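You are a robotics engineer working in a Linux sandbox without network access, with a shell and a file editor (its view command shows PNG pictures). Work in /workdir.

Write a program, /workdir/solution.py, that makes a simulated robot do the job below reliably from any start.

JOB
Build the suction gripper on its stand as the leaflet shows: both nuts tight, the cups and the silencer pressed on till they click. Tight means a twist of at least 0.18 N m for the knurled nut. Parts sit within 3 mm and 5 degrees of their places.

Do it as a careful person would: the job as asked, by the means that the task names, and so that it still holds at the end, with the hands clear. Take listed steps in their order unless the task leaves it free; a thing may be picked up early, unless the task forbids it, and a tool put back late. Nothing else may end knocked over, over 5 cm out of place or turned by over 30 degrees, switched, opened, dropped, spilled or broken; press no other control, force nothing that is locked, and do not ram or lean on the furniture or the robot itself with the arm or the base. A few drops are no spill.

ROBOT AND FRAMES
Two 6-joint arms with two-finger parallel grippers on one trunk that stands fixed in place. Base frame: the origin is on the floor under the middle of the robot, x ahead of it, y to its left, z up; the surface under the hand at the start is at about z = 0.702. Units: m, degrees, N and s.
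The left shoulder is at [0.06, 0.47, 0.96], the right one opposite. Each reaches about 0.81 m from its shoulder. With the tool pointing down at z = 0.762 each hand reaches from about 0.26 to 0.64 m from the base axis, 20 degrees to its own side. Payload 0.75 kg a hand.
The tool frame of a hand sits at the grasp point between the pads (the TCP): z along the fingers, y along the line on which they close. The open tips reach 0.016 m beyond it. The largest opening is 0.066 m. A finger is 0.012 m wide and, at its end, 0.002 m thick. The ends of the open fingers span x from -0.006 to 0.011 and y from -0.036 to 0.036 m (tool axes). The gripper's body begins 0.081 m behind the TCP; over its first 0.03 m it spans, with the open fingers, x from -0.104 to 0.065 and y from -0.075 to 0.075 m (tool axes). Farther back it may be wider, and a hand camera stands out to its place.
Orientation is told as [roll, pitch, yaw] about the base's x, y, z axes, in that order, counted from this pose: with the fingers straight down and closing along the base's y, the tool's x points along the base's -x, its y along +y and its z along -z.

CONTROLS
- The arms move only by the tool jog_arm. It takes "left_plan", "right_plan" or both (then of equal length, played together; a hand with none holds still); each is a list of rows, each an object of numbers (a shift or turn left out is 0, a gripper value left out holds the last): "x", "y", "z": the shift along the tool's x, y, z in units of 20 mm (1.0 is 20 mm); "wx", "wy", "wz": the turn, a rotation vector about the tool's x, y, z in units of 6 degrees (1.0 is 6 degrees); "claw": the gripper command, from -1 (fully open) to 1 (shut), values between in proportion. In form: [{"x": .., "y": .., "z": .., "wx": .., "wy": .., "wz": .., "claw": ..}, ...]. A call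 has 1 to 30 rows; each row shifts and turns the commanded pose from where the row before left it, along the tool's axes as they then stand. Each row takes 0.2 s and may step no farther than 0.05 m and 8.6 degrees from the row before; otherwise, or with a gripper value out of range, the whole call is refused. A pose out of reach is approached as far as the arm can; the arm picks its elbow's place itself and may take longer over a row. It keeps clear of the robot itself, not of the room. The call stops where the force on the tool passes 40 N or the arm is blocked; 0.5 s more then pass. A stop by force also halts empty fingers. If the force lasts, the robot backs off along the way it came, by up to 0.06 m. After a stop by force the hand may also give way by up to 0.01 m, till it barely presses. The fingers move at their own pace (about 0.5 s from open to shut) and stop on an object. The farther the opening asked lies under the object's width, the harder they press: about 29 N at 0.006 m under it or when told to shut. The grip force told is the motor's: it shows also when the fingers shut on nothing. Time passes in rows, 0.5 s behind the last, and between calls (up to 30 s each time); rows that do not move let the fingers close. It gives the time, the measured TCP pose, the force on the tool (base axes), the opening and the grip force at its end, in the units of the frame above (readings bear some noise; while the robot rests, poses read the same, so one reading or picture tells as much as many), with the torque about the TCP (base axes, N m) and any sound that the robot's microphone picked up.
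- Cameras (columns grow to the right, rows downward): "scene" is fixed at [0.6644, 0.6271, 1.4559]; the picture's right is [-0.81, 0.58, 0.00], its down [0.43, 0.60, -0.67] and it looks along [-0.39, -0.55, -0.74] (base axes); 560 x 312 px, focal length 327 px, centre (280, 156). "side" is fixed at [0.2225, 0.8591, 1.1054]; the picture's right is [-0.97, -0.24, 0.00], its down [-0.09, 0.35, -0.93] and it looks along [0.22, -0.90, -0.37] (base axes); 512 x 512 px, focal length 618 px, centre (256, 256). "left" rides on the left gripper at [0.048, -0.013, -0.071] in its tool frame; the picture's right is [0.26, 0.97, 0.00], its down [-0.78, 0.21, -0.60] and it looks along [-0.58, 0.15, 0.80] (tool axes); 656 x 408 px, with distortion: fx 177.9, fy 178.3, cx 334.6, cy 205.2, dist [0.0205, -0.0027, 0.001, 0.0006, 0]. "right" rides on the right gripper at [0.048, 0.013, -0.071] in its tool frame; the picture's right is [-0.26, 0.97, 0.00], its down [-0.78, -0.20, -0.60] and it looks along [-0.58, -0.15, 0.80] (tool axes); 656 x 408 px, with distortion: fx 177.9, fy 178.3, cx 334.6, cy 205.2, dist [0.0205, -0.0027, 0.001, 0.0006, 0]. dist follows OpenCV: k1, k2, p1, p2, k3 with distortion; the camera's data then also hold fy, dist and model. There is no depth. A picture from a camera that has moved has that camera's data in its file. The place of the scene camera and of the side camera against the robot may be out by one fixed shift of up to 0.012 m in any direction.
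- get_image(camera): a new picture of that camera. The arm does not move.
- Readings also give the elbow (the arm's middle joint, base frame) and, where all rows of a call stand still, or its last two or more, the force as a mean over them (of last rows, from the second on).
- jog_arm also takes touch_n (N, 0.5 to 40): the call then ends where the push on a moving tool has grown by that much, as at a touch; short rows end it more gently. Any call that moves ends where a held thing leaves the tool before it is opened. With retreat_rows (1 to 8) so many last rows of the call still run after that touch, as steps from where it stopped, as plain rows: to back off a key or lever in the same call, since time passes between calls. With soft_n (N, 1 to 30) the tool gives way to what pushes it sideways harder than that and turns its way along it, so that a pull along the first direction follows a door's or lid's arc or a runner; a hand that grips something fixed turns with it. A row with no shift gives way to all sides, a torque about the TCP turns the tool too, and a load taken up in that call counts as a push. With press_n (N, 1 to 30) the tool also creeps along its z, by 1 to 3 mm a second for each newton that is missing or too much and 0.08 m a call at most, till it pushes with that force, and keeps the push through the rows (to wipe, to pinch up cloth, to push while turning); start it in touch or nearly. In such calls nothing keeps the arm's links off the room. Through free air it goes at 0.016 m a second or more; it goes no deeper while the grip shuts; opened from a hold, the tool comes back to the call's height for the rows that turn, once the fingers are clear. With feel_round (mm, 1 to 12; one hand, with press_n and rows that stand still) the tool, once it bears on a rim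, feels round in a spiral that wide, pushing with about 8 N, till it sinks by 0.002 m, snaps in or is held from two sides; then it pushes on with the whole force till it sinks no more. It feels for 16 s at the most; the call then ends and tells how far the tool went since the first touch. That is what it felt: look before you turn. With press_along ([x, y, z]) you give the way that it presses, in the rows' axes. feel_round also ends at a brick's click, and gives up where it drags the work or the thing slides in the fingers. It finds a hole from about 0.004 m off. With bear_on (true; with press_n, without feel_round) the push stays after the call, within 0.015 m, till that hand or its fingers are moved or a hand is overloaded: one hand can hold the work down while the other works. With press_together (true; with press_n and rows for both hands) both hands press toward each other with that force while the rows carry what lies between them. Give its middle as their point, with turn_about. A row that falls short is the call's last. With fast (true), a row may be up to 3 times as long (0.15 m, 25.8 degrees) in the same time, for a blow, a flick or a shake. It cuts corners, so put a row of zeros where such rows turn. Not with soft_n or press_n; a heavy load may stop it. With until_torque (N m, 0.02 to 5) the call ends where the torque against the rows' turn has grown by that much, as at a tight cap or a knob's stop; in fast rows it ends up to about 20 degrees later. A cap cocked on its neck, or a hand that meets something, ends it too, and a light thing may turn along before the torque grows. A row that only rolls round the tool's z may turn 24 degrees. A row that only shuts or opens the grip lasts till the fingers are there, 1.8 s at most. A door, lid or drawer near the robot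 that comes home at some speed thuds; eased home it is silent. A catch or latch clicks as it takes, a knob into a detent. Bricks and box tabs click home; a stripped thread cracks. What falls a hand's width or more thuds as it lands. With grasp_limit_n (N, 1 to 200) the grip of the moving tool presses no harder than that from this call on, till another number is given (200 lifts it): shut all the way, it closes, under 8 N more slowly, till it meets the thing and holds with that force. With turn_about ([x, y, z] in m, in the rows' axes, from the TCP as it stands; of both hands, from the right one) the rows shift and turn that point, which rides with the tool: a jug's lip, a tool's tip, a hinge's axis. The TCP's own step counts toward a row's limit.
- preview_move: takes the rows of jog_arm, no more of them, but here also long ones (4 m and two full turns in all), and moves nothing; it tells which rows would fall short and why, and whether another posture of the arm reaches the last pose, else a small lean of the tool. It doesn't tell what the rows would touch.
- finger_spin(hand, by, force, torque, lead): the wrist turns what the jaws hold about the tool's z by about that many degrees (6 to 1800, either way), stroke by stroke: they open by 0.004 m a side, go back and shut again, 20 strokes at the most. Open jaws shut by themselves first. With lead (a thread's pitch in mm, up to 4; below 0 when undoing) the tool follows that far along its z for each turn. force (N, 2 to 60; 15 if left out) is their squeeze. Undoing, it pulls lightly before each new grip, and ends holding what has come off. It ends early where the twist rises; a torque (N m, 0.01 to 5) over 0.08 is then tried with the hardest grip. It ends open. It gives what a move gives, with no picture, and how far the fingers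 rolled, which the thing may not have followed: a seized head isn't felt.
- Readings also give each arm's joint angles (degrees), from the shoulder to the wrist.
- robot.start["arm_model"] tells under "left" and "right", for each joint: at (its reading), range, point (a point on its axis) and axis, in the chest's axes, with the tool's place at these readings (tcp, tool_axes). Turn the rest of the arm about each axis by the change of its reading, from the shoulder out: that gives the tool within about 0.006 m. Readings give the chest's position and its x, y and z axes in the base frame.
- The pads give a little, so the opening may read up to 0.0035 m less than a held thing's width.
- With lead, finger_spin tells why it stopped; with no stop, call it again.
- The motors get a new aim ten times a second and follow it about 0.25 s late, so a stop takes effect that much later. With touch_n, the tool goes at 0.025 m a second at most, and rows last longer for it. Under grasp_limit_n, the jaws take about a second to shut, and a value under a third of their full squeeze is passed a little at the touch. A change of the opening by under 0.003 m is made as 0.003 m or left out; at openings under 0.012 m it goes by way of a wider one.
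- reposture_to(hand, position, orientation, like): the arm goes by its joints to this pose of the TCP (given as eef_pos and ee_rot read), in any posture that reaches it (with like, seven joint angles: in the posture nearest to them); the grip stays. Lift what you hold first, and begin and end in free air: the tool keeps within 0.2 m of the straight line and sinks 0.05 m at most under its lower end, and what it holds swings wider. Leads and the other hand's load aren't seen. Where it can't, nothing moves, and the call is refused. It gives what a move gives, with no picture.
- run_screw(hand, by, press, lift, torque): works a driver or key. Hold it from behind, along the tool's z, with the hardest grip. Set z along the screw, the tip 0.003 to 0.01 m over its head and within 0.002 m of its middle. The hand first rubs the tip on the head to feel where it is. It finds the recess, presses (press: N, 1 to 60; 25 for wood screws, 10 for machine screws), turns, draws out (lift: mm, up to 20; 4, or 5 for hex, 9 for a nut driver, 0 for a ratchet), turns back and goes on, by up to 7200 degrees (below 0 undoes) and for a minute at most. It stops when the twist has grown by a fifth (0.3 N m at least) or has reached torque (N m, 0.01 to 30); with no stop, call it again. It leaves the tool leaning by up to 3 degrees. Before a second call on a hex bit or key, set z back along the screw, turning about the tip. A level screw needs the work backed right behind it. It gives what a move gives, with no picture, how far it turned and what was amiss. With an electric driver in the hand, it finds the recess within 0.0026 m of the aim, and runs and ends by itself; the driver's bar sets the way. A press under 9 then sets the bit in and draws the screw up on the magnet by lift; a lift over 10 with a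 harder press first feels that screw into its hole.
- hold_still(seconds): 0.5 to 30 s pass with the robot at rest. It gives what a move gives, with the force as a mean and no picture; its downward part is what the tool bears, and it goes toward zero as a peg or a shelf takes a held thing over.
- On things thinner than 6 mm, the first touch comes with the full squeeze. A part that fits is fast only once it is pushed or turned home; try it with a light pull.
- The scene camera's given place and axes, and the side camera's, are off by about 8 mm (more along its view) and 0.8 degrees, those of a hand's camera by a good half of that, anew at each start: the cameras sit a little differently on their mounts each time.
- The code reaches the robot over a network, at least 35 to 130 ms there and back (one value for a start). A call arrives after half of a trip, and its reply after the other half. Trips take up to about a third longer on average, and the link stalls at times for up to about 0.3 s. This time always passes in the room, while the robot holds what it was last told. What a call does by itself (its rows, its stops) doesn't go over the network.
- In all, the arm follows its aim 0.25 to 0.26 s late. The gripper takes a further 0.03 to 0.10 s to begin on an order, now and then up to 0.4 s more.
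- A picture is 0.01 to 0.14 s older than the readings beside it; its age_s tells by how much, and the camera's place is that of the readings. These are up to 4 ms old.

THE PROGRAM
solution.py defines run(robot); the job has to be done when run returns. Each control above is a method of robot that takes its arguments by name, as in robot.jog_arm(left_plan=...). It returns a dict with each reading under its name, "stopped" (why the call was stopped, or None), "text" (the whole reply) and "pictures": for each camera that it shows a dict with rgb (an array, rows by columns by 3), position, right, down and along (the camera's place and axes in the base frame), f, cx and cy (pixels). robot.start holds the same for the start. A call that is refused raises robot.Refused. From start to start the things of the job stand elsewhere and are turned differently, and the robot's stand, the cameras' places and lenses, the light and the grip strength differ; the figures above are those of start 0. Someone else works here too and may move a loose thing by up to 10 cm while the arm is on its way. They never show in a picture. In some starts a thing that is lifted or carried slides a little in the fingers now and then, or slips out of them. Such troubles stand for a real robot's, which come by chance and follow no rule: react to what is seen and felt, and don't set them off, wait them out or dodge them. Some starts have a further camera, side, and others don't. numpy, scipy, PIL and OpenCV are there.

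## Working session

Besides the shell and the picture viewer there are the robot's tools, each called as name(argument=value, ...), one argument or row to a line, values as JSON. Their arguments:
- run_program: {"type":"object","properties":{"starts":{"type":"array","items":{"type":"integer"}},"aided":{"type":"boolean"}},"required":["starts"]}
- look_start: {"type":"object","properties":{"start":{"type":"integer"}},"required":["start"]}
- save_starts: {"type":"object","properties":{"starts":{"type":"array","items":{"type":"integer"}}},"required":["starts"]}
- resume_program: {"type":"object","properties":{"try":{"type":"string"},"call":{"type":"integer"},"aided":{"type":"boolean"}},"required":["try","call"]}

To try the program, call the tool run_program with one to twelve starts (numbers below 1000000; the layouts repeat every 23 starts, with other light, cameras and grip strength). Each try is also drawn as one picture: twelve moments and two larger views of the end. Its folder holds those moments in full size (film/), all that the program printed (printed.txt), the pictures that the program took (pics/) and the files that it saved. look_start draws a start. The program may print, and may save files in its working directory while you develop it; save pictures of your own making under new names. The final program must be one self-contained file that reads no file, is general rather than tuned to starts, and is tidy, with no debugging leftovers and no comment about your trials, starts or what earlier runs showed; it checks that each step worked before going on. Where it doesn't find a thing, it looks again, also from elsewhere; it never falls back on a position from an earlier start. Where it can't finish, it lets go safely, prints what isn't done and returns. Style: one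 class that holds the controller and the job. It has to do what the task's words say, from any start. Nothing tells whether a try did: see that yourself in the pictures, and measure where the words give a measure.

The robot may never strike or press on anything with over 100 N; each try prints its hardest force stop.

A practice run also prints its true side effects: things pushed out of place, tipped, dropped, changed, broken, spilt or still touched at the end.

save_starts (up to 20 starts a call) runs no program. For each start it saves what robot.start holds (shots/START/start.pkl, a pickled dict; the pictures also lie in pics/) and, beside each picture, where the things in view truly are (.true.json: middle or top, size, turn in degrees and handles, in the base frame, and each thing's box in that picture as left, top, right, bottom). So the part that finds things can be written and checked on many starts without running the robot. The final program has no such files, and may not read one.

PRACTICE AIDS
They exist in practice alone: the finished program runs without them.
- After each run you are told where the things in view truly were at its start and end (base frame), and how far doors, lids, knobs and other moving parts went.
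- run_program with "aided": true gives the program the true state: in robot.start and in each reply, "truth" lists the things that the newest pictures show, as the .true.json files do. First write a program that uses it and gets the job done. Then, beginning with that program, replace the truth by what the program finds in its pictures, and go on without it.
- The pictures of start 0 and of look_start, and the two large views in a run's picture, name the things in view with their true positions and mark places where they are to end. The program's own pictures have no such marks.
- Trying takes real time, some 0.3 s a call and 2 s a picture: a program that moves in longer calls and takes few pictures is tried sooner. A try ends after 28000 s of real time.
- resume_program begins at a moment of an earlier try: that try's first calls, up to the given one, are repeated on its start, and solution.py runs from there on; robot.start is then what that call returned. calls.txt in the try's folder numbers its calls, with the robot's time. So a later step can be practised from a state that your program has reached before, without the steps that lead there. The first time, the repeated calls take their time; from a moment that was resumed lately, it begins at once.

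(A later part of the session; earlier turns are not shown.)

```bash
cd /workdir; ls; wc -l src/*
```

```text
base.py
calib.py
dev.py
devrun.py
e1.py
e10.py
e11.py
e2.py
e3.py
e4.py
e5.py
e6.py
e7.py
e8.py
e9.py
fake.py
fing.pkl
ident.py
loc.pkl
mk.sh
pics
rerun.py
runs
shots
show.py
solution.py
src
start0
t1.py
t10.py
t11.py
t12.py
t13.py
t14.py
t15.py
t16.py
t17.py
t18.py
t19.py
t2.py
t20.py
t21.py
t22.py
t23.py
t24.py
t25.py
t26.py
t3.py
t4.py
t5.py
t6.py
t7.py
t8.py
t9.py
up.py
v
vdev.py
x_common.py
   99 src/a_geom.py
  132 src/b_shapes.py
   76 src/c_models.py
  190 src/d_vision.py
  129 src/d_zfind.py
   66 src/e_arm.py
  115 src/e_zroom.py
  246 src/f_control.py
   46 src/g_move.py
  207 src/h_find.py
   91 src/i_plan.py
   81 src/j_handle.py
   95 src/k_mount.py
   70 src/l_job.py
 1643 total
```

```bash
cd /workdir; cat src/a_geom.py src/b_shapes.py src/c_models.py
```

```text
"""Build the suction gripper on its stand, as the leaflet shows."""
from itertools import product
from types import SimpleNamespace as Record

import cv2
import numpy as np

cv2.setNumThreads(1)
MM = 0.001
DEG = np.pi / 180
TABLE = 0.702
UP = np.array([0.0, 0.0, 1.0])


# ---------------------------------------------------------------- rigid motions

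def unit(v):
    return v / np.maximum(np.linalg.norm(v, axis=-1, keepdims=True), 1e-12)


def norm(v):
    return np.linalg.norm(v, axis=-1)


def wrap(angle):
    return (angle + np.pi) % (2 * np.pi) - np.pi


def spin(axis, angle):
    """Rotation(s) about coordinate axis 0, 1 or 2."""
    angle = np.asarray(angle, float)
    i, j = (axis + 1) % 3, (axis + 2) % 3
    R = np.zeros(angle.shape + (3, 3))
    R[..., axis, axis] = 1
    R[..., i, i] = R[..., j, j] = np.cos(angle)
    R[..., j, i] = np.sin(angle)
    R[..., i, j] = -R[..., j, i]
    return R


def rotation(vector):
    return cv2.Rodrigues(np.array(vector, float))[0]


def rotvec(R):
    w = np.array([R[2, 1] - R[1, 2], R[0, 2] - R[2, 0], R[1, 0] - R[0, 1]]) / 2
    if np.trace(R) > 2.99:
        return w * (1 + w @ w / 6)
    return cv2.Rodrigues(np.array(R))[0].ravel()


def frame(R=None, p=(0, 0, 0)):
    R, p = np.eye(3) if R is None else R, np.asarray(p, float)
    T = np.zeros(np.broadcast_shapes(R.shape[:-2], p.shape[:-1]) + (4, 4))
    T[..., :3, :3], T[..., :3, 3], T[..., 3, 3] = R, p, 1
    return T


def inverse(T):
    R = np.swapaxes(T[..., :3, :3], -1, -2)
    return frame(R, -(R @ T[..., :3, 3:])[..., 0])


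def apply(T, points):
    return np.asarray(points, float) @ np.swapaxes(T[..., :3, :3], -1, -2) + (
        T[..., None, :3, 3] if T.ndim > 2 else T[:3, 3])


def shifted(T, offset):
    return frame(T[..., :3, :3], T[..., :3, 3] + offset)


def twist(step, centre):
    """The motion that shifts by step[:3] and turns by step[3:] about a point."""
    R = rotation(step[3:])
    return frame(R, centre + step[:3] - R @ centre)


def difference(A, B):
    """The shift and turn, in outer axes, that lead from pose B to pose A."""
    return np.r_[A[:3, 3] - B[:3, 3], rotvec(A[:3, :3] @ B[:3, :3].T)]


def align(a, b):
    """The least rotation that takes direction a to direction b."""
    axis = np.cross(a, b)
    if norm(axis) < 1e-9:
        axis = np.cross(a, [0.6, 0.8, 0.0]) * 1e-9
    return rotation(unit(axis) * np.arctan2(norm(np.cross(a, b)), a @ b))


def spread(shift, turn):
    """A pose covariance from deviations in mm and degrees."""
    return np.diag(np.r_[np.ones(3) * shift * MM, np.ones(3) * turn * DEG] ** 2)


def flat(across, height, yaw):
    """The same for a thing that lies level."""
    return spread(np.r_[np.ones(2) * across, height], np.array([0.1, 0.1, yaw]))


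# ---------------------------------------------------------------- shapes (mm)

# How an outline shows: the weights of red, green and blue, whether the inside is higher (1),
# lower (-1) or either (0), and the least step that counts, with white at 1.
PAINTS = {
    'blue': ((-1, 0, 1), 1, 0.035), 'brass': ((0.6, 0, -1), 1, 0.035), 'green': ((-1, 1, 0), 1, 0.025),
    'red': ((1, -1, 0), 1, 0.035), 'dark': ((0.3, 0.4, 0.3), -1, 0.03), 'hole': ((0.3, 0.4, 0.3), -1, 0.025),
    'metal': ((0.3, 0.4, 0.3), 0, 0.02), 'crease': ((0.3, 0.4, 0.3), 0, 0.015), 'none': ((0, 0, 0), 0, 1.0)}
PAINT = {name: i for i, name in enumerate(PAINTS)}
CHANNEL, POLARITY, CONTRAST = (np.array(column, np.float32) for column in zip(*PAINTS.values()))


def block(corners, paint, creases=False, step=5.0):
    """A six-faced solid; corner 4i + 2j + k is the low (0) or high (1) one along x, y and z."""
    V = np.array(corners, float) * MM
    planes, rims = {}, []
    for bit in (4, 2, 1):
        for high in (0, bit):
            a, b, c, d = V[[i for i in range(8) if i & bit == high]]
            middle = (a + b + c + d) / 4
            n = unit(np.cross(d - a, c - b))
            n = n * np.sign(n @ (middle - V.mean(0)))
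            planes[bit, high] = np.r_[n, n @ middle]
    for bit in (4, 2, 1):
        for i in (i for i in range(8) if not i & bit):
            edge = V[i | bit] - V[i]
            count = max(1, int(norm(edge) / (step * MM)))
            sides = [planes[other, i & other][:3] for other in (4, 2, 1) if other != bit]
            rims += [np.r_[V[i] + edge * (k + 0.5) / count, unit(edge), *sides, PAINT[paint], creases]
                     for k in range(count)]
    return Record(planes=np.array(list(planes.values())), corners=V, rims=rims, paint=PAINT[paint])


def box(x, y, z, paint, creases=False, step=5.0):
    return block([(a, b, c) for a in x for b in y for c in z], paint, creases, step)


def lathe(profile, paint, x=0.0, y=0.0, creases=(), step=1.2):
    """A solid of revolution about z from (height, radius) pairs; creases lists rims that show."""
    P = np.array([(profile[0][0], 0), *profile, (profile[-1][0], 0)], float) * MM
    along = unit(np.diff(P, axis=0))
    centre, rims, flanks = np.array([x, y, 0.0]) * MM, [], []
    for i in range(1, len(P) - 1):
        (dz0, dr0), (dz1, dr1), (z, r) = along[i - 1], along[i], P[i]
        if dr0 * dz1 - dz0 * dr1 > 0.1:
            count = int(np.clip(2 * np.pi * r / (step * MM), 12, 48))
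            for angle in np.arange(count) * 2 * np.pi / count:
                out = np.array([np.cos(angle), np.sin(angle), 0])
                rims.append(np.r_[centre + out * r + UP * z, np.cross(UP, out), out * dz0 - UP * dr0,
                                  out * dz1 - UP * dr1, PAINT[paint], i - 1 in creases])
        if dz1 > 0.1:
            count = int(round(norm(P[i + 1] - P[i]) / (step * MM)))
            flanks += [np.r_[P[i] + (P[i + 1] - P[i]) * (k + 0.5) / count, dz1, dr1, centre[:2], PAINT[paint]]
                       for k in range(count)]
    cones = [np.r_[a[0], b[0], a[1], b[1], centre[:2], PAINT[paint]]
             for a, b in zip(P, P[1:]) if b[0] > a[0]]
    return Record(cones=cones, rims=rims, flanks=flanks)


def hole(x, y, z, diameter, facing=1):
    """A dark opening in a face that looks up (1) or down (-1)."""
    count = int(np.clip(diameter * 1.6, 10, 20))
    turn = np.arange(count) * 2 * np.pi / count
    outs = np.stack([np.cos(turn), np.sin(turn), 0 * turn], 1)
    return Record(holes=[np.r_[(np.array([x, y, z]) + out * diameter / 2) * MM, np.cross(UP, out), out, UP * facing]
                         for out in outs])


def shape(*pieces):
    """Joins pieces into the arrays that outlines, sight lines and clearances are worked out from."""
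    def gather(name, width):
        return np.array([row for piece in pieces for row in getattr(piece, name, [])]).reshape(-1, width)
    blocks = [piece for piece in pieces if hasattr(piece, 'planes')]
    s = Record(rims=gather('rims', 14), flanks=gather('flanks', 7), holes=gather('holes', 12),
               cones=gather('cones', 7), blocks=blocks)
    s.points = np.vstack([s.rims[:, :3], *[b.corners for b in blocks]])
    s.centre = (s.points.min(0) + s.points.max(0)) / 2
    s.radius = norm(s.points - s.centre).max() + 2 * MM
    return s


def outline(s, eye):
    """The edge samples of a shape that face an eye: places, tangents, outward ways and paints."""
    r = s.rims
    sight = unit(eye - r[:, :3])
    first, second = (sight * r[:, 6:9]).sum(1), (sight * r[:, 9:12]).sum(1)
    most, least, creased = np.maximum(first, second), np.minimum(first, second), r[:, 13] > 0
    top = np.where(first > second, r[:, 8], r[:, 11]) > 0.9
    edge = (least < -0.02) & (most > np.where(creased & ~top, 0.3, 0))
    crease = creased & (least > 0.02)
    back = np.where((first < second)[:, None], r[:, 6:9], r[:, 9:12])
    out = np.cross(r[:, 3:6], sight)
    out *= np.sign((out * (back + r[:, 6:9] + r[:, 9:12])).sum(1))[:, None]
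    parts = [np.c_[r[:, :6], out, np.where(crease, PAINT['crease'], r[:, 12])][edge | crease]]
    h = s.holes
    parts.append(np.c_[h[:, :9], np.full(len(h), PAINT['hole'])][(unit(eye - h[:, :3]) * h[:, 9:]).sum(1) > 0.25])
    if len(s.flanks):
        z, radius, dz, dr, x, y, paint = s.flanks.T
        cosine = (dz * radius + dr * (eye[2] - z)) / (dz * np.maximum(np.hypot(eye[0] - x, eye[1] - y), 1e-6))
        for side in (1, -1):
            angle = np.arctan2(eye[1] - y, eye[0] - x) + side * np.arccos(np.clip(cosine, -1, 1))
            c, n = np.cos(angle), np.sin(angle)
            parts.append(np.c_[x + radius * c, y + radius * n, z, dr * c, dr * n, dz,
                               dz * c, dz * n, -dr, paint][np.abs(cosine) < 0.97])
    return np.vstack(parts)


def crossings(s, eye, ways, reach):
    """For each solid of a shape: its paint, and whether each sight line meets it within its reach."""
    paints, hits = [], []
    for b in s.blocks:
        slope = ways @ b.planes[:, :3].T
        t = (b.planes[:, 3] - b.planes[:, :3] @ eye) / np.where(np.abs(slope) < 1e-9, 1e-9, slope)
        enter = np.where(slope < 0, t, 0).max(1)
        paints.append([b.paint])
        hits.append((enter < np.minimum(np.where(slope < 0, 9.0, t).min(1), reach))[:, None])
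    if len(s.cones):
        z0, z1, r0, r1, x, y, paint = s.cones.T
        dx, dy, dz = ways.T[:, :, None]
        dz = np.where(np.abs(dz) < 1e-9, 1e-9, dz)
        ta, tb = (z0 - eye[2]) / dz, (z1 - eye[2]) / dz
        near, far = np.maximum(np.minimum(ta, tb), 0), np.minimum(np.maximum(ta, tb), reach[:, None])
        k = (r1 - r0) / (z1 - z0)
        ex, ey, er = eye[0] - x, eye[1] - y, r0 + k * (eye[2] - z0)
        a, b, c = dx * dx + dy * dy - (k * dz) ** 2, ex * dx + ey * dy - er * k * dz, ex * ex + ey * ey - er * er
        middle = np.clip(-b / np.where(np.abs(a) < 1e-12, 1e-12, a), near, far)
        least = np.minimum.reduce([(a * t + 2 * b) * t + c for t in (near, far, middle)])
        paints.append(paint)
        hits.append((near < far) & (least < 0))
    return np.concatenate(paints), np.hstack(hits)


STEM_SEATS = [(x, y) for x in (-50, 0, 50) for y in (17, -17)]
STUDS = (-90, 90)
PORT = 128
CUPS = {'green': (-50, 12, 'green'), 'red': (0, 15, 'red'), 'orange': (50, 10.5, 'brass')}
RINGS = ('spacer', 'nut')
PLATES = ('manifold', 'keeper')
FIXTURES = ('stand', 'leaflet', 'rack', 'board', 'feet')
HUES = {'red': 1, 'orange': 24.5, 'stem': 38, 'silencer': 51.5, 'green': 131}

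# The leaflet's steps: a kind of part, its place on the manifold (the manifold's own is on the stand),
# and how far above that place it first meets its mate.
STEPS = [('manifold', (0, 0, 30), 16.5),
         *[('stem', (x, y, 4), 18) for x, y in STEM_SEATS],
         *[('spacer', (x, 0, 22), 31.5) for x in STUDS],
         ('keeper', (0, 0, 36), 31.3),
         *[('nut', (x, 0, 44), 9.5) for x in STUDS],
         *[(kind, (x, y, 67.3), 10.7) for kind, (x, _, _) in CUPS.items() for y in (17, -17)],
         ('silencer', (PORT, 0, 8), 14)]


def cup(lip, paint):
    profile = [(0, 7.8), (10.6, 8), (14.6, lip - 1), (18.6, lip - 3.8), (22.2, lip - 1), (26.5, lip - 3.8), (32, lip)]
    return shape(lathe(profile, paint), hole(0, 0, 0, 8.3, -1))


def make_shapes():
    stem = [(0, 4.9), (1.5, 6), (18, 6), (18, 9), (32, 9), (32, 6), (63.3, 6), (63.3, 4), (72, 4), (74, 2.7)]
    return {
        **{kind: cup(lip, paint) for kind, (_, lip, paint) in CUPS.items()},
        'stem': shape(lathe(stem, 'brass', creases=(4,), step=1.5), hole(0, 0, 74, 3.5)),
        'spacer': shape(lathe([(0, 9), (14, 9)], 'dark'), hole(0, 0, 14, 6.6), hole(0, 0, 0, 6.6, -1)),
        'nut': shape(lathe([(0, 11.7), (1, 12.8), (13, 12.8), (14, 11.7)], 'metal', creases=(0, 3), step=2),
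                     *[hole(0, 0, 14, 6.2), hole(0, 0, 0, 6.2, -1)] * 3),
        'silencer': shape(lathe([(0, 3.9), (1.5, 4.9), (14, 4.9), (14, 8.4), (18, 8.4)], 'dark'),
                          lathe([(18, 8.1), (45.5, 8.1), (47, 7.5)], 'brass')),
        'manifold': shape(box((-104.8, 144.8), (-27.8, 27.8), (0.5, 22), 'blue', True),
                          *[lathe([(22, 3), (53.5, 3)], 'none', x) for x in STUDS],
                          *[hole(x, y, 22, 12.15) for x, y in STEM_SEATS],
                          hole(25, 0, 22, 10), hole(-25, 0, 22, 8.15), hole(PORT, 0, 22, 9.8)),
        'keeper': shape(box((-105, 105), (-28, 28), (0, 8), 'metal', True),
                        *[hole(x, y, 8, 13) for x, y in STEM_SEATS], *[hole(x, 0, 8, 7) for x in STUDS]),
        'stand': shape(box((-110, 150), (-50, 50), (0, 10), 'dark', True),
                       *[box((x - 12, x + 12), (-22, 22), (10, 30), 'metal', True, 4) for x in (-90, 125)],
                       *[box((x - 10, x + 10), (-12, 12), (0, 4), 'dark', step=4) for x in (-120, 160)],
                       lathe([(10, 45), (20, 45), (20, 41.5), (30, 41.5)], 'metal', creases=(1, 3), step=4),
                       lathe([(30, 5), (46, 5)], 'metal', 25, creases=(1,)),
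                       lathe([(30, 4), (46, 4)], 'metal', -25, creases=(1,))),
        'leaflet': shape(block([(x, y + 0.49 * up, 0.87 * up) for x in (-210, 210) for y in (0, 3) for up in (4, 301)],
                               'metal', step=8)),
        'feet': shape(*[box((x - 7, x + 7), (-29, 29), (0, 14), 'dark') for x in (-69, 69)]),
        'rack': shape(box((-122, 122), (-44, 44), (0, 24), 'metal', True)),
        'board': shape(box((-122, 122), (-44, 44), (0, 16), 'metal', True),
                       *[lathe([(16, 3), (22, 3)], 'none', x, y) for x in range(-100, 101, 50) for y in (-24, 24)]),
        'robot': shape(box((0, 190), (-700, 700), (600, 860), 'none', step=200),
                       box((0, 161), (-700, 700), (600, 930), 'none', step=200)),
    }


SHAPES = make_shapes()


def finger(side):
    """One finger with its knuckle, in tool axes, with the edge of its tip on the plane y = 0."""
    corners = [(-25.3, 6.7, -50), (-1.2, 0, 16), (-23.3, 30.9, -50), (-1.2, 1.9, 16),
               (21.7, 6.7, -50), (8.6, 0, 16), (21.7, 30.9, -50), (8.6, 1.9, 16)]
    return shape(block(np.array(corners) * [1, side, 1], 'dark', step=1.5),
                 box((-27, 33), (3 * side, 34 * side), (-85, -48), 'none'))


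FINGERS = {side: finger(side) for side in (1, -1)}


def fingers(opening):
    return [(FINGERS[side], frame(None, (0, side * opening / 2, 0))) for side in (1, -1)]
```

```bash
cd /workdir; cat src/d_vision.py src/d_zfind.py
```

```text
# ---------------------------------------------------------------- pictures

def make_view(picture, pose):
    """A white-balanced picture with its lens and its camera's pose."""
    rgb = picture['rgb'].astype(np.float32)
    sample = rgb[::4, ::4].reshape(-1, 3)
    grey = sample[np.ptp(sample, axis=1) < 0.25 * sample.max(1)]
    level = grey.sum(1)
    white = np.median(grey[level >= np.percentile(level, 75)], axis=0)
    lens = np.array([[picture['f'], 0, picture['cx']], [0, picture.get('fy', picture['f']), picture['cy']], [0, 0, 1]])
    return Record(rgb=rgb / (white / white.mean() * max(white.mean(), 110)), lens=lens, T=pose,
                  bend=np.array(picture.get('dist', np.zeros(5)), float), blinds=[])


def camera_pose(picture):
    U, _, V = np.linalg.svd(np.array([picture['right'], picture['down'], picture['along']]).T)
    return frame(U @ V, picture['position'])


def project(view, points):
    """Pixels of points; those behind or far beside the camera land outside the picture."""
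    c = (points - view.T[:3, 3]) @ view.T[:3, :3]
    xy = c[..., :2] / np.maximum(c[..., 2:], 1e-4)
    x, y = np.moveaxis(xy * np.minimum(1, 2.6 / np.maximum(norm(xy), 1e-9))[..., None], -1, 0)
    k1, k2, p1, p2 = view.bend[:4]
    r = x * x + y * y
    gain = 1 + r * (k1 + r * k2)
    u = x * gain + 2 * p1 * x * y + p2 * (r + 2 * x * x)
    v = y * gain + 2 * p2 * x * y + p1 * (r + 2 * y * y)
    return np.stack([view.lens[0, 0] * u + view.lens[0, 2], view.lens[1, 1] * v + view.lens[1, 2]], -1)


def sight_lines(view, pixels):
    flat = cv2.undistortPoints(np.array(pixels, float).reshape(-1, 1, 2), view.lens, view.bend).reshape(-1, 2)
    return unit(np.c_[flat, np.ones(len(flat))] @ view.T[:3, :3].T)


def on_level(view, pixels, height):
    """Where the sight lines of pixels meet a level plane."""
    ways = sight_lines(view, pixels)
    return view.T[:3, 3] + ways * ((height - view.T[2, 3]) / np.minimum(ways[:, 2:], -1e-3))


def in_picture(view, pixels, margin=3):
    height, width = view.rgb.shape[:2]
    return ((pixels > margin) & (pixels < (width - 1 - margin, height - 1 - margin))).all(-1)


def sample(image, pixels):
    pixels = pixels.astype(np.float32)
    return cv2.remap(image, pixels[..., 0], pixels[..., 1], cv2.INTER_CUBIC, borderMode=cv2.BORDER_REPLICATE)


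def hidden(view, points, bodies, paints=None):
    """Which points lie behind a body, or in line with a solid of their own paint."""
    eye = view.T[:3, 3]
    ways, reach = unit(points - eye), norm(points - eye)
    result = np.zeros(len(points), bool)
    for s, T in bodies:
        centre = apply(T, s.centre) - eye
        near = np.flatnonzero(~result & (centre @ centre - (ways @ centre) ** 2 < s.radius ** 2))
        if len(near):
            local = (eye - T[:3, 3]) @ T[:3, :3], ways[near] @ T[:3, :3]
            result[near] = crossings(s, *local, reach[near] - 1.5 * MM)[1].any(1)
            if paints is not None:
                solid, hits = crossings(s, *local, reach[near] + 1)
                result[near] |= (hits & (solid == paints[near, None])).any(1)
    return result


def visible_edges(view, bodies, others):
    """The edge samples of (shape, pose) bodies that a picture should show."""
    eye = view.T[:3, 3]
    rows = []
    for owner, (s, T) in enumerate(bodies):
        e = outline(s, (eye - T[:3, 3]) @ T[:3, :3])
        R = T[:3, :3].T
        rows.append(np.c_[apply(T, e[:, :3]), e[:, 3:6] @ R, e[:, 6:9] @ R, e[:, 9], np.full(len(e), owner)])
    e = np.vstack(rows)
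    e = e[in_picture(view, project(view, e[:, :3])) & (e[:, 9] != PAINT['none'])]
    points, pixels, paints = e[:, :3], project(view, e[:, :3]), e[:, 9].astype(int)
    along = unit(project(view, points + 1e-4 * e[:, 3:6]) - pixels)
    normals = along[:, ::-1] * [1, -1]
    slopes = np.stack([((project(view, points + 1e-5 * axis) - pixels) * normals).sum(1) / 1e-5
                       for axis in np.eye(3)], 1)
    sign = np.sign((slopes * e[:, 6:9]).sum(1))[:, None]
    normals, slopes = normals * sign, slopes * sign
    aside = slopes / np.maximum((slopes ** 2).sum(1), 1.0)[:, None]
    inner = np.isin(paints, (PAINT['hole'], PAINT['crease']))
    blinds = [(s, view.T @ T) for s, T in view.blinds]
    foreign = others + blinds
    drop = (hidden(view, points + np.where(inner, 0, 1.0)[:, None] * aside, bodies, np.where(inner, -1, paints))
            | hidden(view, points + 2.5 * aside, foreign, np.where(paints <= PAINT['red'], paints, -1))
            | hidden(view, points - 2.5 * aside, foreign))
    dull = np.flatnonzero(~drop & np.isin(paints, (PAINT['brass'], PAINT['dark'])))
    drop[dull] = hidden(view, 2 * (points + 1.5 * aside)[dull] - eye, blinds)
    keep = ~drop & (norm(slopes) > 1)
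    return Record(points=points[keep], pixels=pixels[keep], normals=normals[keep], slopes=slopes[keep],
                  paints=paints[keep], owners=e[keep, 10].astype(int))


def edge_steps(view, edges, span):
    """How sharply the picture steps, as each edge should, at half pixels across it."""
    offsets = np.arange(-2 * span - 2, 2 * span + 3) / 2
    across = edges.pixels[:, None] + offsets[:, None] * edges.normals[:, None]
    along = edges.normals[:, None, ::-1] * [0.8, -0.8]
    colours = sum(sample(view.rgb, across + k * along) for k in (-1, 0, 1)) / 3
    values = np.einsum('nkc,nc->nk', colours, CHANNEL[edges.paints])
    steps = (values[:, :-4] + values[:, 1:-3] - values[:, 3:-1] - values[:, 4:]) / 2
    polarity = POLARITY[edges.paints][:, None]
    return np.where(polarity == 0, np.abs(steps), steps * polarity) / CONTRAST[edges.paints][:, None]


def edge_peaks(steps):
    """The offset of every step's peak, and its strength (zero where there is none)."""
    left, middle, right = steps[:, :-2], steps[:, 1:-1], steps[:, 2:]
    peak = (middle >= left) & (middle > right) & (middle > 1)
    fine = 0.5 * (left - right) / np.minimum(left - 2 * middle + right, -1e-6)
    places = (np.arange(middle.shape[1]) - (middle.shape[1] - 1) / 2 + np.where(peak, fine, 0)) / 2
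    return places, np.where(peak, middle, 0)


def coarse_step(view, edges, slopes, cov, rng):
    """Searches the whole prior for the motion that lays most edge samples on steps."""
    every = max(1, len(slopes) // 200)
    edges = Record(**{name: value[::every] for name, value in vars(edges).items()})
    slopes = slopes[::every]
    root = np.linalg.cholesky(cov)
    gain = slopes @ root
    sigma = np.percentile(norm(gain), 80)
    span = int(np.clip(3 * sigma + 2, 4, 45))
    strength = edge_peaks(edge_steps(view, edges, span))[1]
    marks = np.sqrt(np.minimum(strength, 8) / 8).astype(np.float32)
    rows, middle = np.arange(len(marks))[:, None] * marks.shape[1], (marks.shape[1] - 1) / 2
    trials, width = rng.normal(size=(6, 900)) * 1.2, max(sigma / 3, 0.8)
    trials[:, 0] = 0
    while True:
        bell = np.exp(-0.5 * (np.arange(-int(5 * width), int(5 * width) + 1) / (2 * width)) ** 2)
        near = np.minimum(cv2.filter2D(marks, -1, bell[None], borderType=cv2.BORDER_CONSTANT), 1).ravel()
        at = np.clip(np.rint(2 * gain @ trials + middle), 0, 2 * middle).astype(int)
        score = near[rows + at].mean(0) - 0.002 * (trials ** 2).sum(0)
        best = trials[:, np.argsort(-score)[:25]]
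        if width < 0.55:
            return root @ best[:, 0]
        scatter = np.linalg.cholesky(np.linalg.inv(np.eye(6) + gain.T @ gain / (len(gain) * 0.25 * width ** 2)))
        trials = np.c_[best, np.repeat(best, 16, axis=1) + scatter @ rng.normal(size=(6, 400))]
        width *= 0.7


def swelling(edges):
    """Blur and sheen widen or narrow outlines and holes a little; this much, in pixels, is left open."""
    holes = edges.paints == PAINT['hole']
    return 0.6 * np.c_[~holes & (edges.paints != PAINT['crease']), holes]


def fit(view, bodies, others, centre, cov, coarse=True):
    """Moves bodies together, within a prior about a centre, until their edges lie on the picture's.

    Gives the motion, its covariance, the share of edge samples matched, and their number."""
    total, prior, rng = np.zeros(6), np.eye(8), np.random.default_rng(0)
    prior[:6, :6] = np.linalg.inv(cov)
    result = Record(motion=np.eye(4), step=total, cov=cov, share=0.0, count=0, merit=0.0, edges=None)
    for stage in range(4):
        motion = twist(total, centre)
        edges = visible_edges(view, [(s, motion @ T) for s, T in bodies], others)
        if len(edges.points) < 8:
            return result
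        slopes = np.c_[edges.slopes, np.cross(edges.points - centre - total[:3], edges.slopes)]
        if stage == 0 and coarse:
            total = coarse_step(view, edges, slopes, cov, rng)
            continue
        places, strength = edge_peaks(edge_steps(view, edges, 5))
        slopes, step, rows = np.c_[slopes, swelling(edges)], np.zeros(8), np.arange(len(slopes))
        for width in (2.5, 1.7, 1.2, 0.9, 0.8) if stage < 2 else (1.2, 0.9, 0.8):
            misses = places - (slopes @ step)[:, None]
            pick = np.argmax(np.sqrt(strength) * np.exp(-0.5 * (misses / (1.5 * width)) ** 2), axis=1)
            miss, sure = misses[rows, pick], np.minimum(strength[rows, pick], 3) / 3
            weights = sure * np.maximum(1 - (miss / (2 * width)) ** 2, 0) ** 2 / 0.5 ** 2
            info = slopes.T @ (slopes * weights[:, None]) + prior
            step = step + np.linalg.solve(info, slopes.T @ (weights * miss) - prior @ (np.r_[total, 0, 0] + step))
        total = np.r_[total[:3] + step[:3], rotvec(rotation(step[3:6]) @ rotation(total[3:]))]
        if np.abs(slopes[:, :6] @ step[:6]).max() < 0.6:
            break
    edges.found, edges.miss = (sure > 0) & (np.abs(miss) < 1), miss
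    strength = np.minimum(strength, 10)
    merit = np.log((1 + edges.found * strength[rows, pick]) / (1.3 + strength.sum(1) / 5)).sum()
    return Record(motion=twist(total, centre), step=total, cov=np.linalg.inv(info)[:6, :6], swell=step[6:],
                  share=edges.found.mean(), count=int(edges.found.sum()), merit=merit, edges=edges)


def top_view(view, height, cell):
    """A picture laid out on a level plane around its camera: colours, places, and where it shows that plane."""
    steps = np.arange(-0.33, 0.33, cell)
    places = np.stack(np.broadcast_arrays(view.T[0, 3] + 0.08 + steps[:, None], view.T[1, 3] + steps, height), -1)
    pixels, few = project(view, places), places[::3, ::3]
    blind = hidden(view, few.reshape(-1, 3), [(s, view.T @ T) for s, T in view.blinds]).reshape(few.shape[:2])
    blind = cv2.resize(cv2.dilate(blind.astype(np.uint8), np.ones((3, 3))), pixels.shape[:2]) > 0
    return Record(rgb=sample(cv2.GaussianBlur(view.rgb, (0, 0), 0.8), pixels), places=places,
                  shown=in_picture(view, pixels) & ~blind)


def plate_guesses(view, s, foot, count=6):
    """The level poses at which the rims of a plate's top face lie on most edges of a picture."""
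    cell, level = 0.003, s.blocks[0].corners[:, 2].max()
    rims = outline(s, s.centre + 0.5 * UP)
    rims = rims[(np.abs(rims[:, 2] - level) < 1e-4) & (rims[:, 9] != PAINT['none'])]
    rims = rims[::max(1, len(rims) // 70)]
    top = top_view(view, foot + level, cell)
    grey = np.log(np.maximum(top.rgb[..., 1], 0.05))
    gx, gy = cv2.Sobel(grey, -1, 0, 1), cv2.Sobel(grey, -1, 1, 0)
    strength = np.minimum(np.hypot(gx, gy) / 0.3, 1) * top.shown
    pad = int(s.radius / cell) + 12
    maps = []
    for way in np.arange(12) * np.pi / 12:
        along = cv2.dilate((strength * np.cos(np.arctan2(gy, gx) - way) ** 8).astype(np.float32), np.ones((3, 3)))
        along = np.where(top.shown, along - 0.7 * cv2.blur(along, (11, 11)), 0.12)
        maps.append(np.pad(along.astype(np.float32), pad))
    guesses, size = [], len(grey)
    for yaw in np.arange(0, 2 * np.pi, 3 * DEG):
        cells = np.rint(rims[:, :3] @ spin(2, yaw).T / cell).astype(int) + pad
        ways = np.rint((np.arctan2(rims[:, 7], rims[:, 6]) + yaw) * 12 / np.pi).astype(int) % 12
        score = sum(maps[way][i:i + size, j:j + size] for (i, j, _), way in zip(cells, ways))
        for _ in range(2):
            i, j = np.unravel_index(score.argmax(), score.shape)
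            guesses.append((score[i, j], yaw, top.places[i, j] - UP * level))
            score[max(i - 8, 0):i + 8, max(j - 8, 0):j + 8] = 0
    best = []
    for _, yaw, p in sorted(guesses, key=lambda guess: -guess[0]):
        if all(norm(p - other) > 0.02 or abs(wrap(yaw - turn)) > 10 * DEG for turn, other in best):
            best.append((yaw, p))
    return [frame(spin(2, yaw), p) for yaw, p in best[:count]]


def fit_views(views, s, T, cov, others):
    """Fits a shape to views one after the other; gives its pose and how well they then show it."""
    slop, rest = spread(0.8, 0.5), cov
    for coarse in (True, False):
        finds = []
        for view in views:
            centre = apply(T, s.centre)
            finds.append(fit(view, [(s, T)], others, centre, rest + slop, coarse))
            gain = rest @ np.linalg.inv(rest + slop)
            T = twist(gain @ finds[-1].step, centre) @ T
            rest = rest - gain @ (rest + slop - finds[-1].cov) @ gain.T
        rest = np.linalg.inv(np.linalg.inv(cov) + np.linalg.inv(rest + spread(0.7, 3)))
    merit, count = sum(found.merit for found in finds), sum(len(found.edges.points) for found in finds if found.edges)
    return Record(T=T, merit=merit, quality=merit / (count + 30), finds=finds)


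def directions(tilts, count):
    return [spin(2, 2 * np.pi * k / count) @ spin(1, tilt * DEG)
            for tilt in tilts for k in range(count if tilt % 180 else 1)]


def identify(views, kind, point, others):
    """The pose near a point in which views show a small part best, out of all the ways it may lie."""
    s = SHAPES[kind]
    turns = directions((0, 90), 12)[:7] + directions((35,), 5) if kind in RINGS else (
        directions((0, 180, 90), 12) + directions((50, 130), 7))
    finds = [Record(T=frame(R, point - R @ (s.centre + UP * along))) for R in turns
             for along in {'stem': (-0.014, 0.01), 'silencer': (0.007,)}.get(kind, (0,))]
    for keep, some, shift, turn in ((7, views[:1], 4, 13), (2, views[:3], 3, 10), (1, views, 1.5, 5)):
        tried = []
        for found in finds:
            cov, axis = spread(shift, turn), found.T[:3, 2]
            cov[:3, :3] += np.outer(axis, axis) * (shift / 20 * s.radius) ** 2
            tried.append(fit_views(some, s, found.T, cov, others))
            sunk = TABLE - apply(tried[-1].T, s.points)[:, 2].min()
            tried[-1].merit -= 5 * len(some) * max(sunk / MM - shift - 2, 0)
        finds = sorted(tried, key=lambda found: -found.merit)[:keep]
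    return finds[0]


def covered(view, bodies):
    """A mask of the pixels that bodies cover, with a small margin."""
    height, width = view.rgb.shape[:2]
    pixels = np.stack(np.meshgrid(np.arange(1, width, 3), np.arange(1, height, 3)), -1)
    mask = hidden(view, view.T[:3, 3] + sight_lines(view, pixels), bodies).reshape(pixels.shape[:2])
    return cv2.resize(cv2.dilate(mask.astype(np.uint8), np.ones((3, 3))), (width, height)) > 0


def clues(view, kind, bodies):
    """How much each pixel hints at a part not yet known: by its hue, or else by curved edges left unexplained."""
    soft = cv2.GaussianBlur(view.rgb.astype(np.float32), (0, 0), 0.8)
    bare = (~covered(view, [(s, T) for s, T in bodies if not s.blocks]) & ~view.blind).astype(np.float32)
    if kind in HUES:
        hue, saturation, value = cv2.split(cv2.cvtColor(soft, cv2.COLOR_RGB2HSV))
        match = (np.abs(wrap((hue - HUES[kind]) * DEG)) < 7 * DEG) & (saturation > 0.2) & (value > 0.1)
        return cv2.GaussianBlur(bare * match, (0, 0), 4)
    for pixel in visible_edges(view, bodies, []).pixels:
        cv2.circle(bare, pixel.round().astype(int).tolist(), 3, 0, -1)
    grey = np.log(np.maximum(soft.max(2), 0.1))
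    gx, gy = cv2.Sobel(grey, -1, 1, 0), cv2.Sobel(grey, -1, 0, 1)
    bare *= np.clip(np.hypot(gx, gy) / 0.5 - 0.2, 0, 1) / (gx * gx + gy * gy + 1e-6)
    xx, xy, yy = (cv2.GaussianBlur(bare * term, (0, 0), 6) for term in (gx * gx, gx * gy, gy * gy))
    return xx + yy - np.hypot(xx - yy, 2 * xy)


def showing(views, point, bodies, within):
    """The views that show a point, the nearest first."""
    near = sorted(views, key=lambda view: norm(view.T[:3, 3] - point))
    return [view for view in near if norm(view.T[:3, 3] - point) < within and in_picture(view, project(view, point), 8)
            and not hidden(view, point[None], bodies + [(s, view.T @ T) for s, T in view.blinds])[0]]


def hints(views, kind, places, bodies):
    """How well views agree that a part of a kind, not yet known, is at each of the places."""
    total, weights = 0, 0.2
    for view in views:
        near = np.flatnonzero(norm(places[:, 0] - view.T[:3, 3]) < 0.35)
        if len(near):
            pixels, weight, hint = project(view, places[near]), *np.zeros((2, *places.shape[:2]))
            shown = in_picture(view, pixels) & (sample(view.blind.astype(np.float32), pixels) < 0.5)
            weight[near] = shown * np.clip(0.35 - norm(places[near] - view.T[:3, 3]), 0, 0.15)
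            hint[near] = sample(clues(view, kind, bodies), pixels)
            total, weights = total + weight * hint, weights + weight
    return total / weights
```

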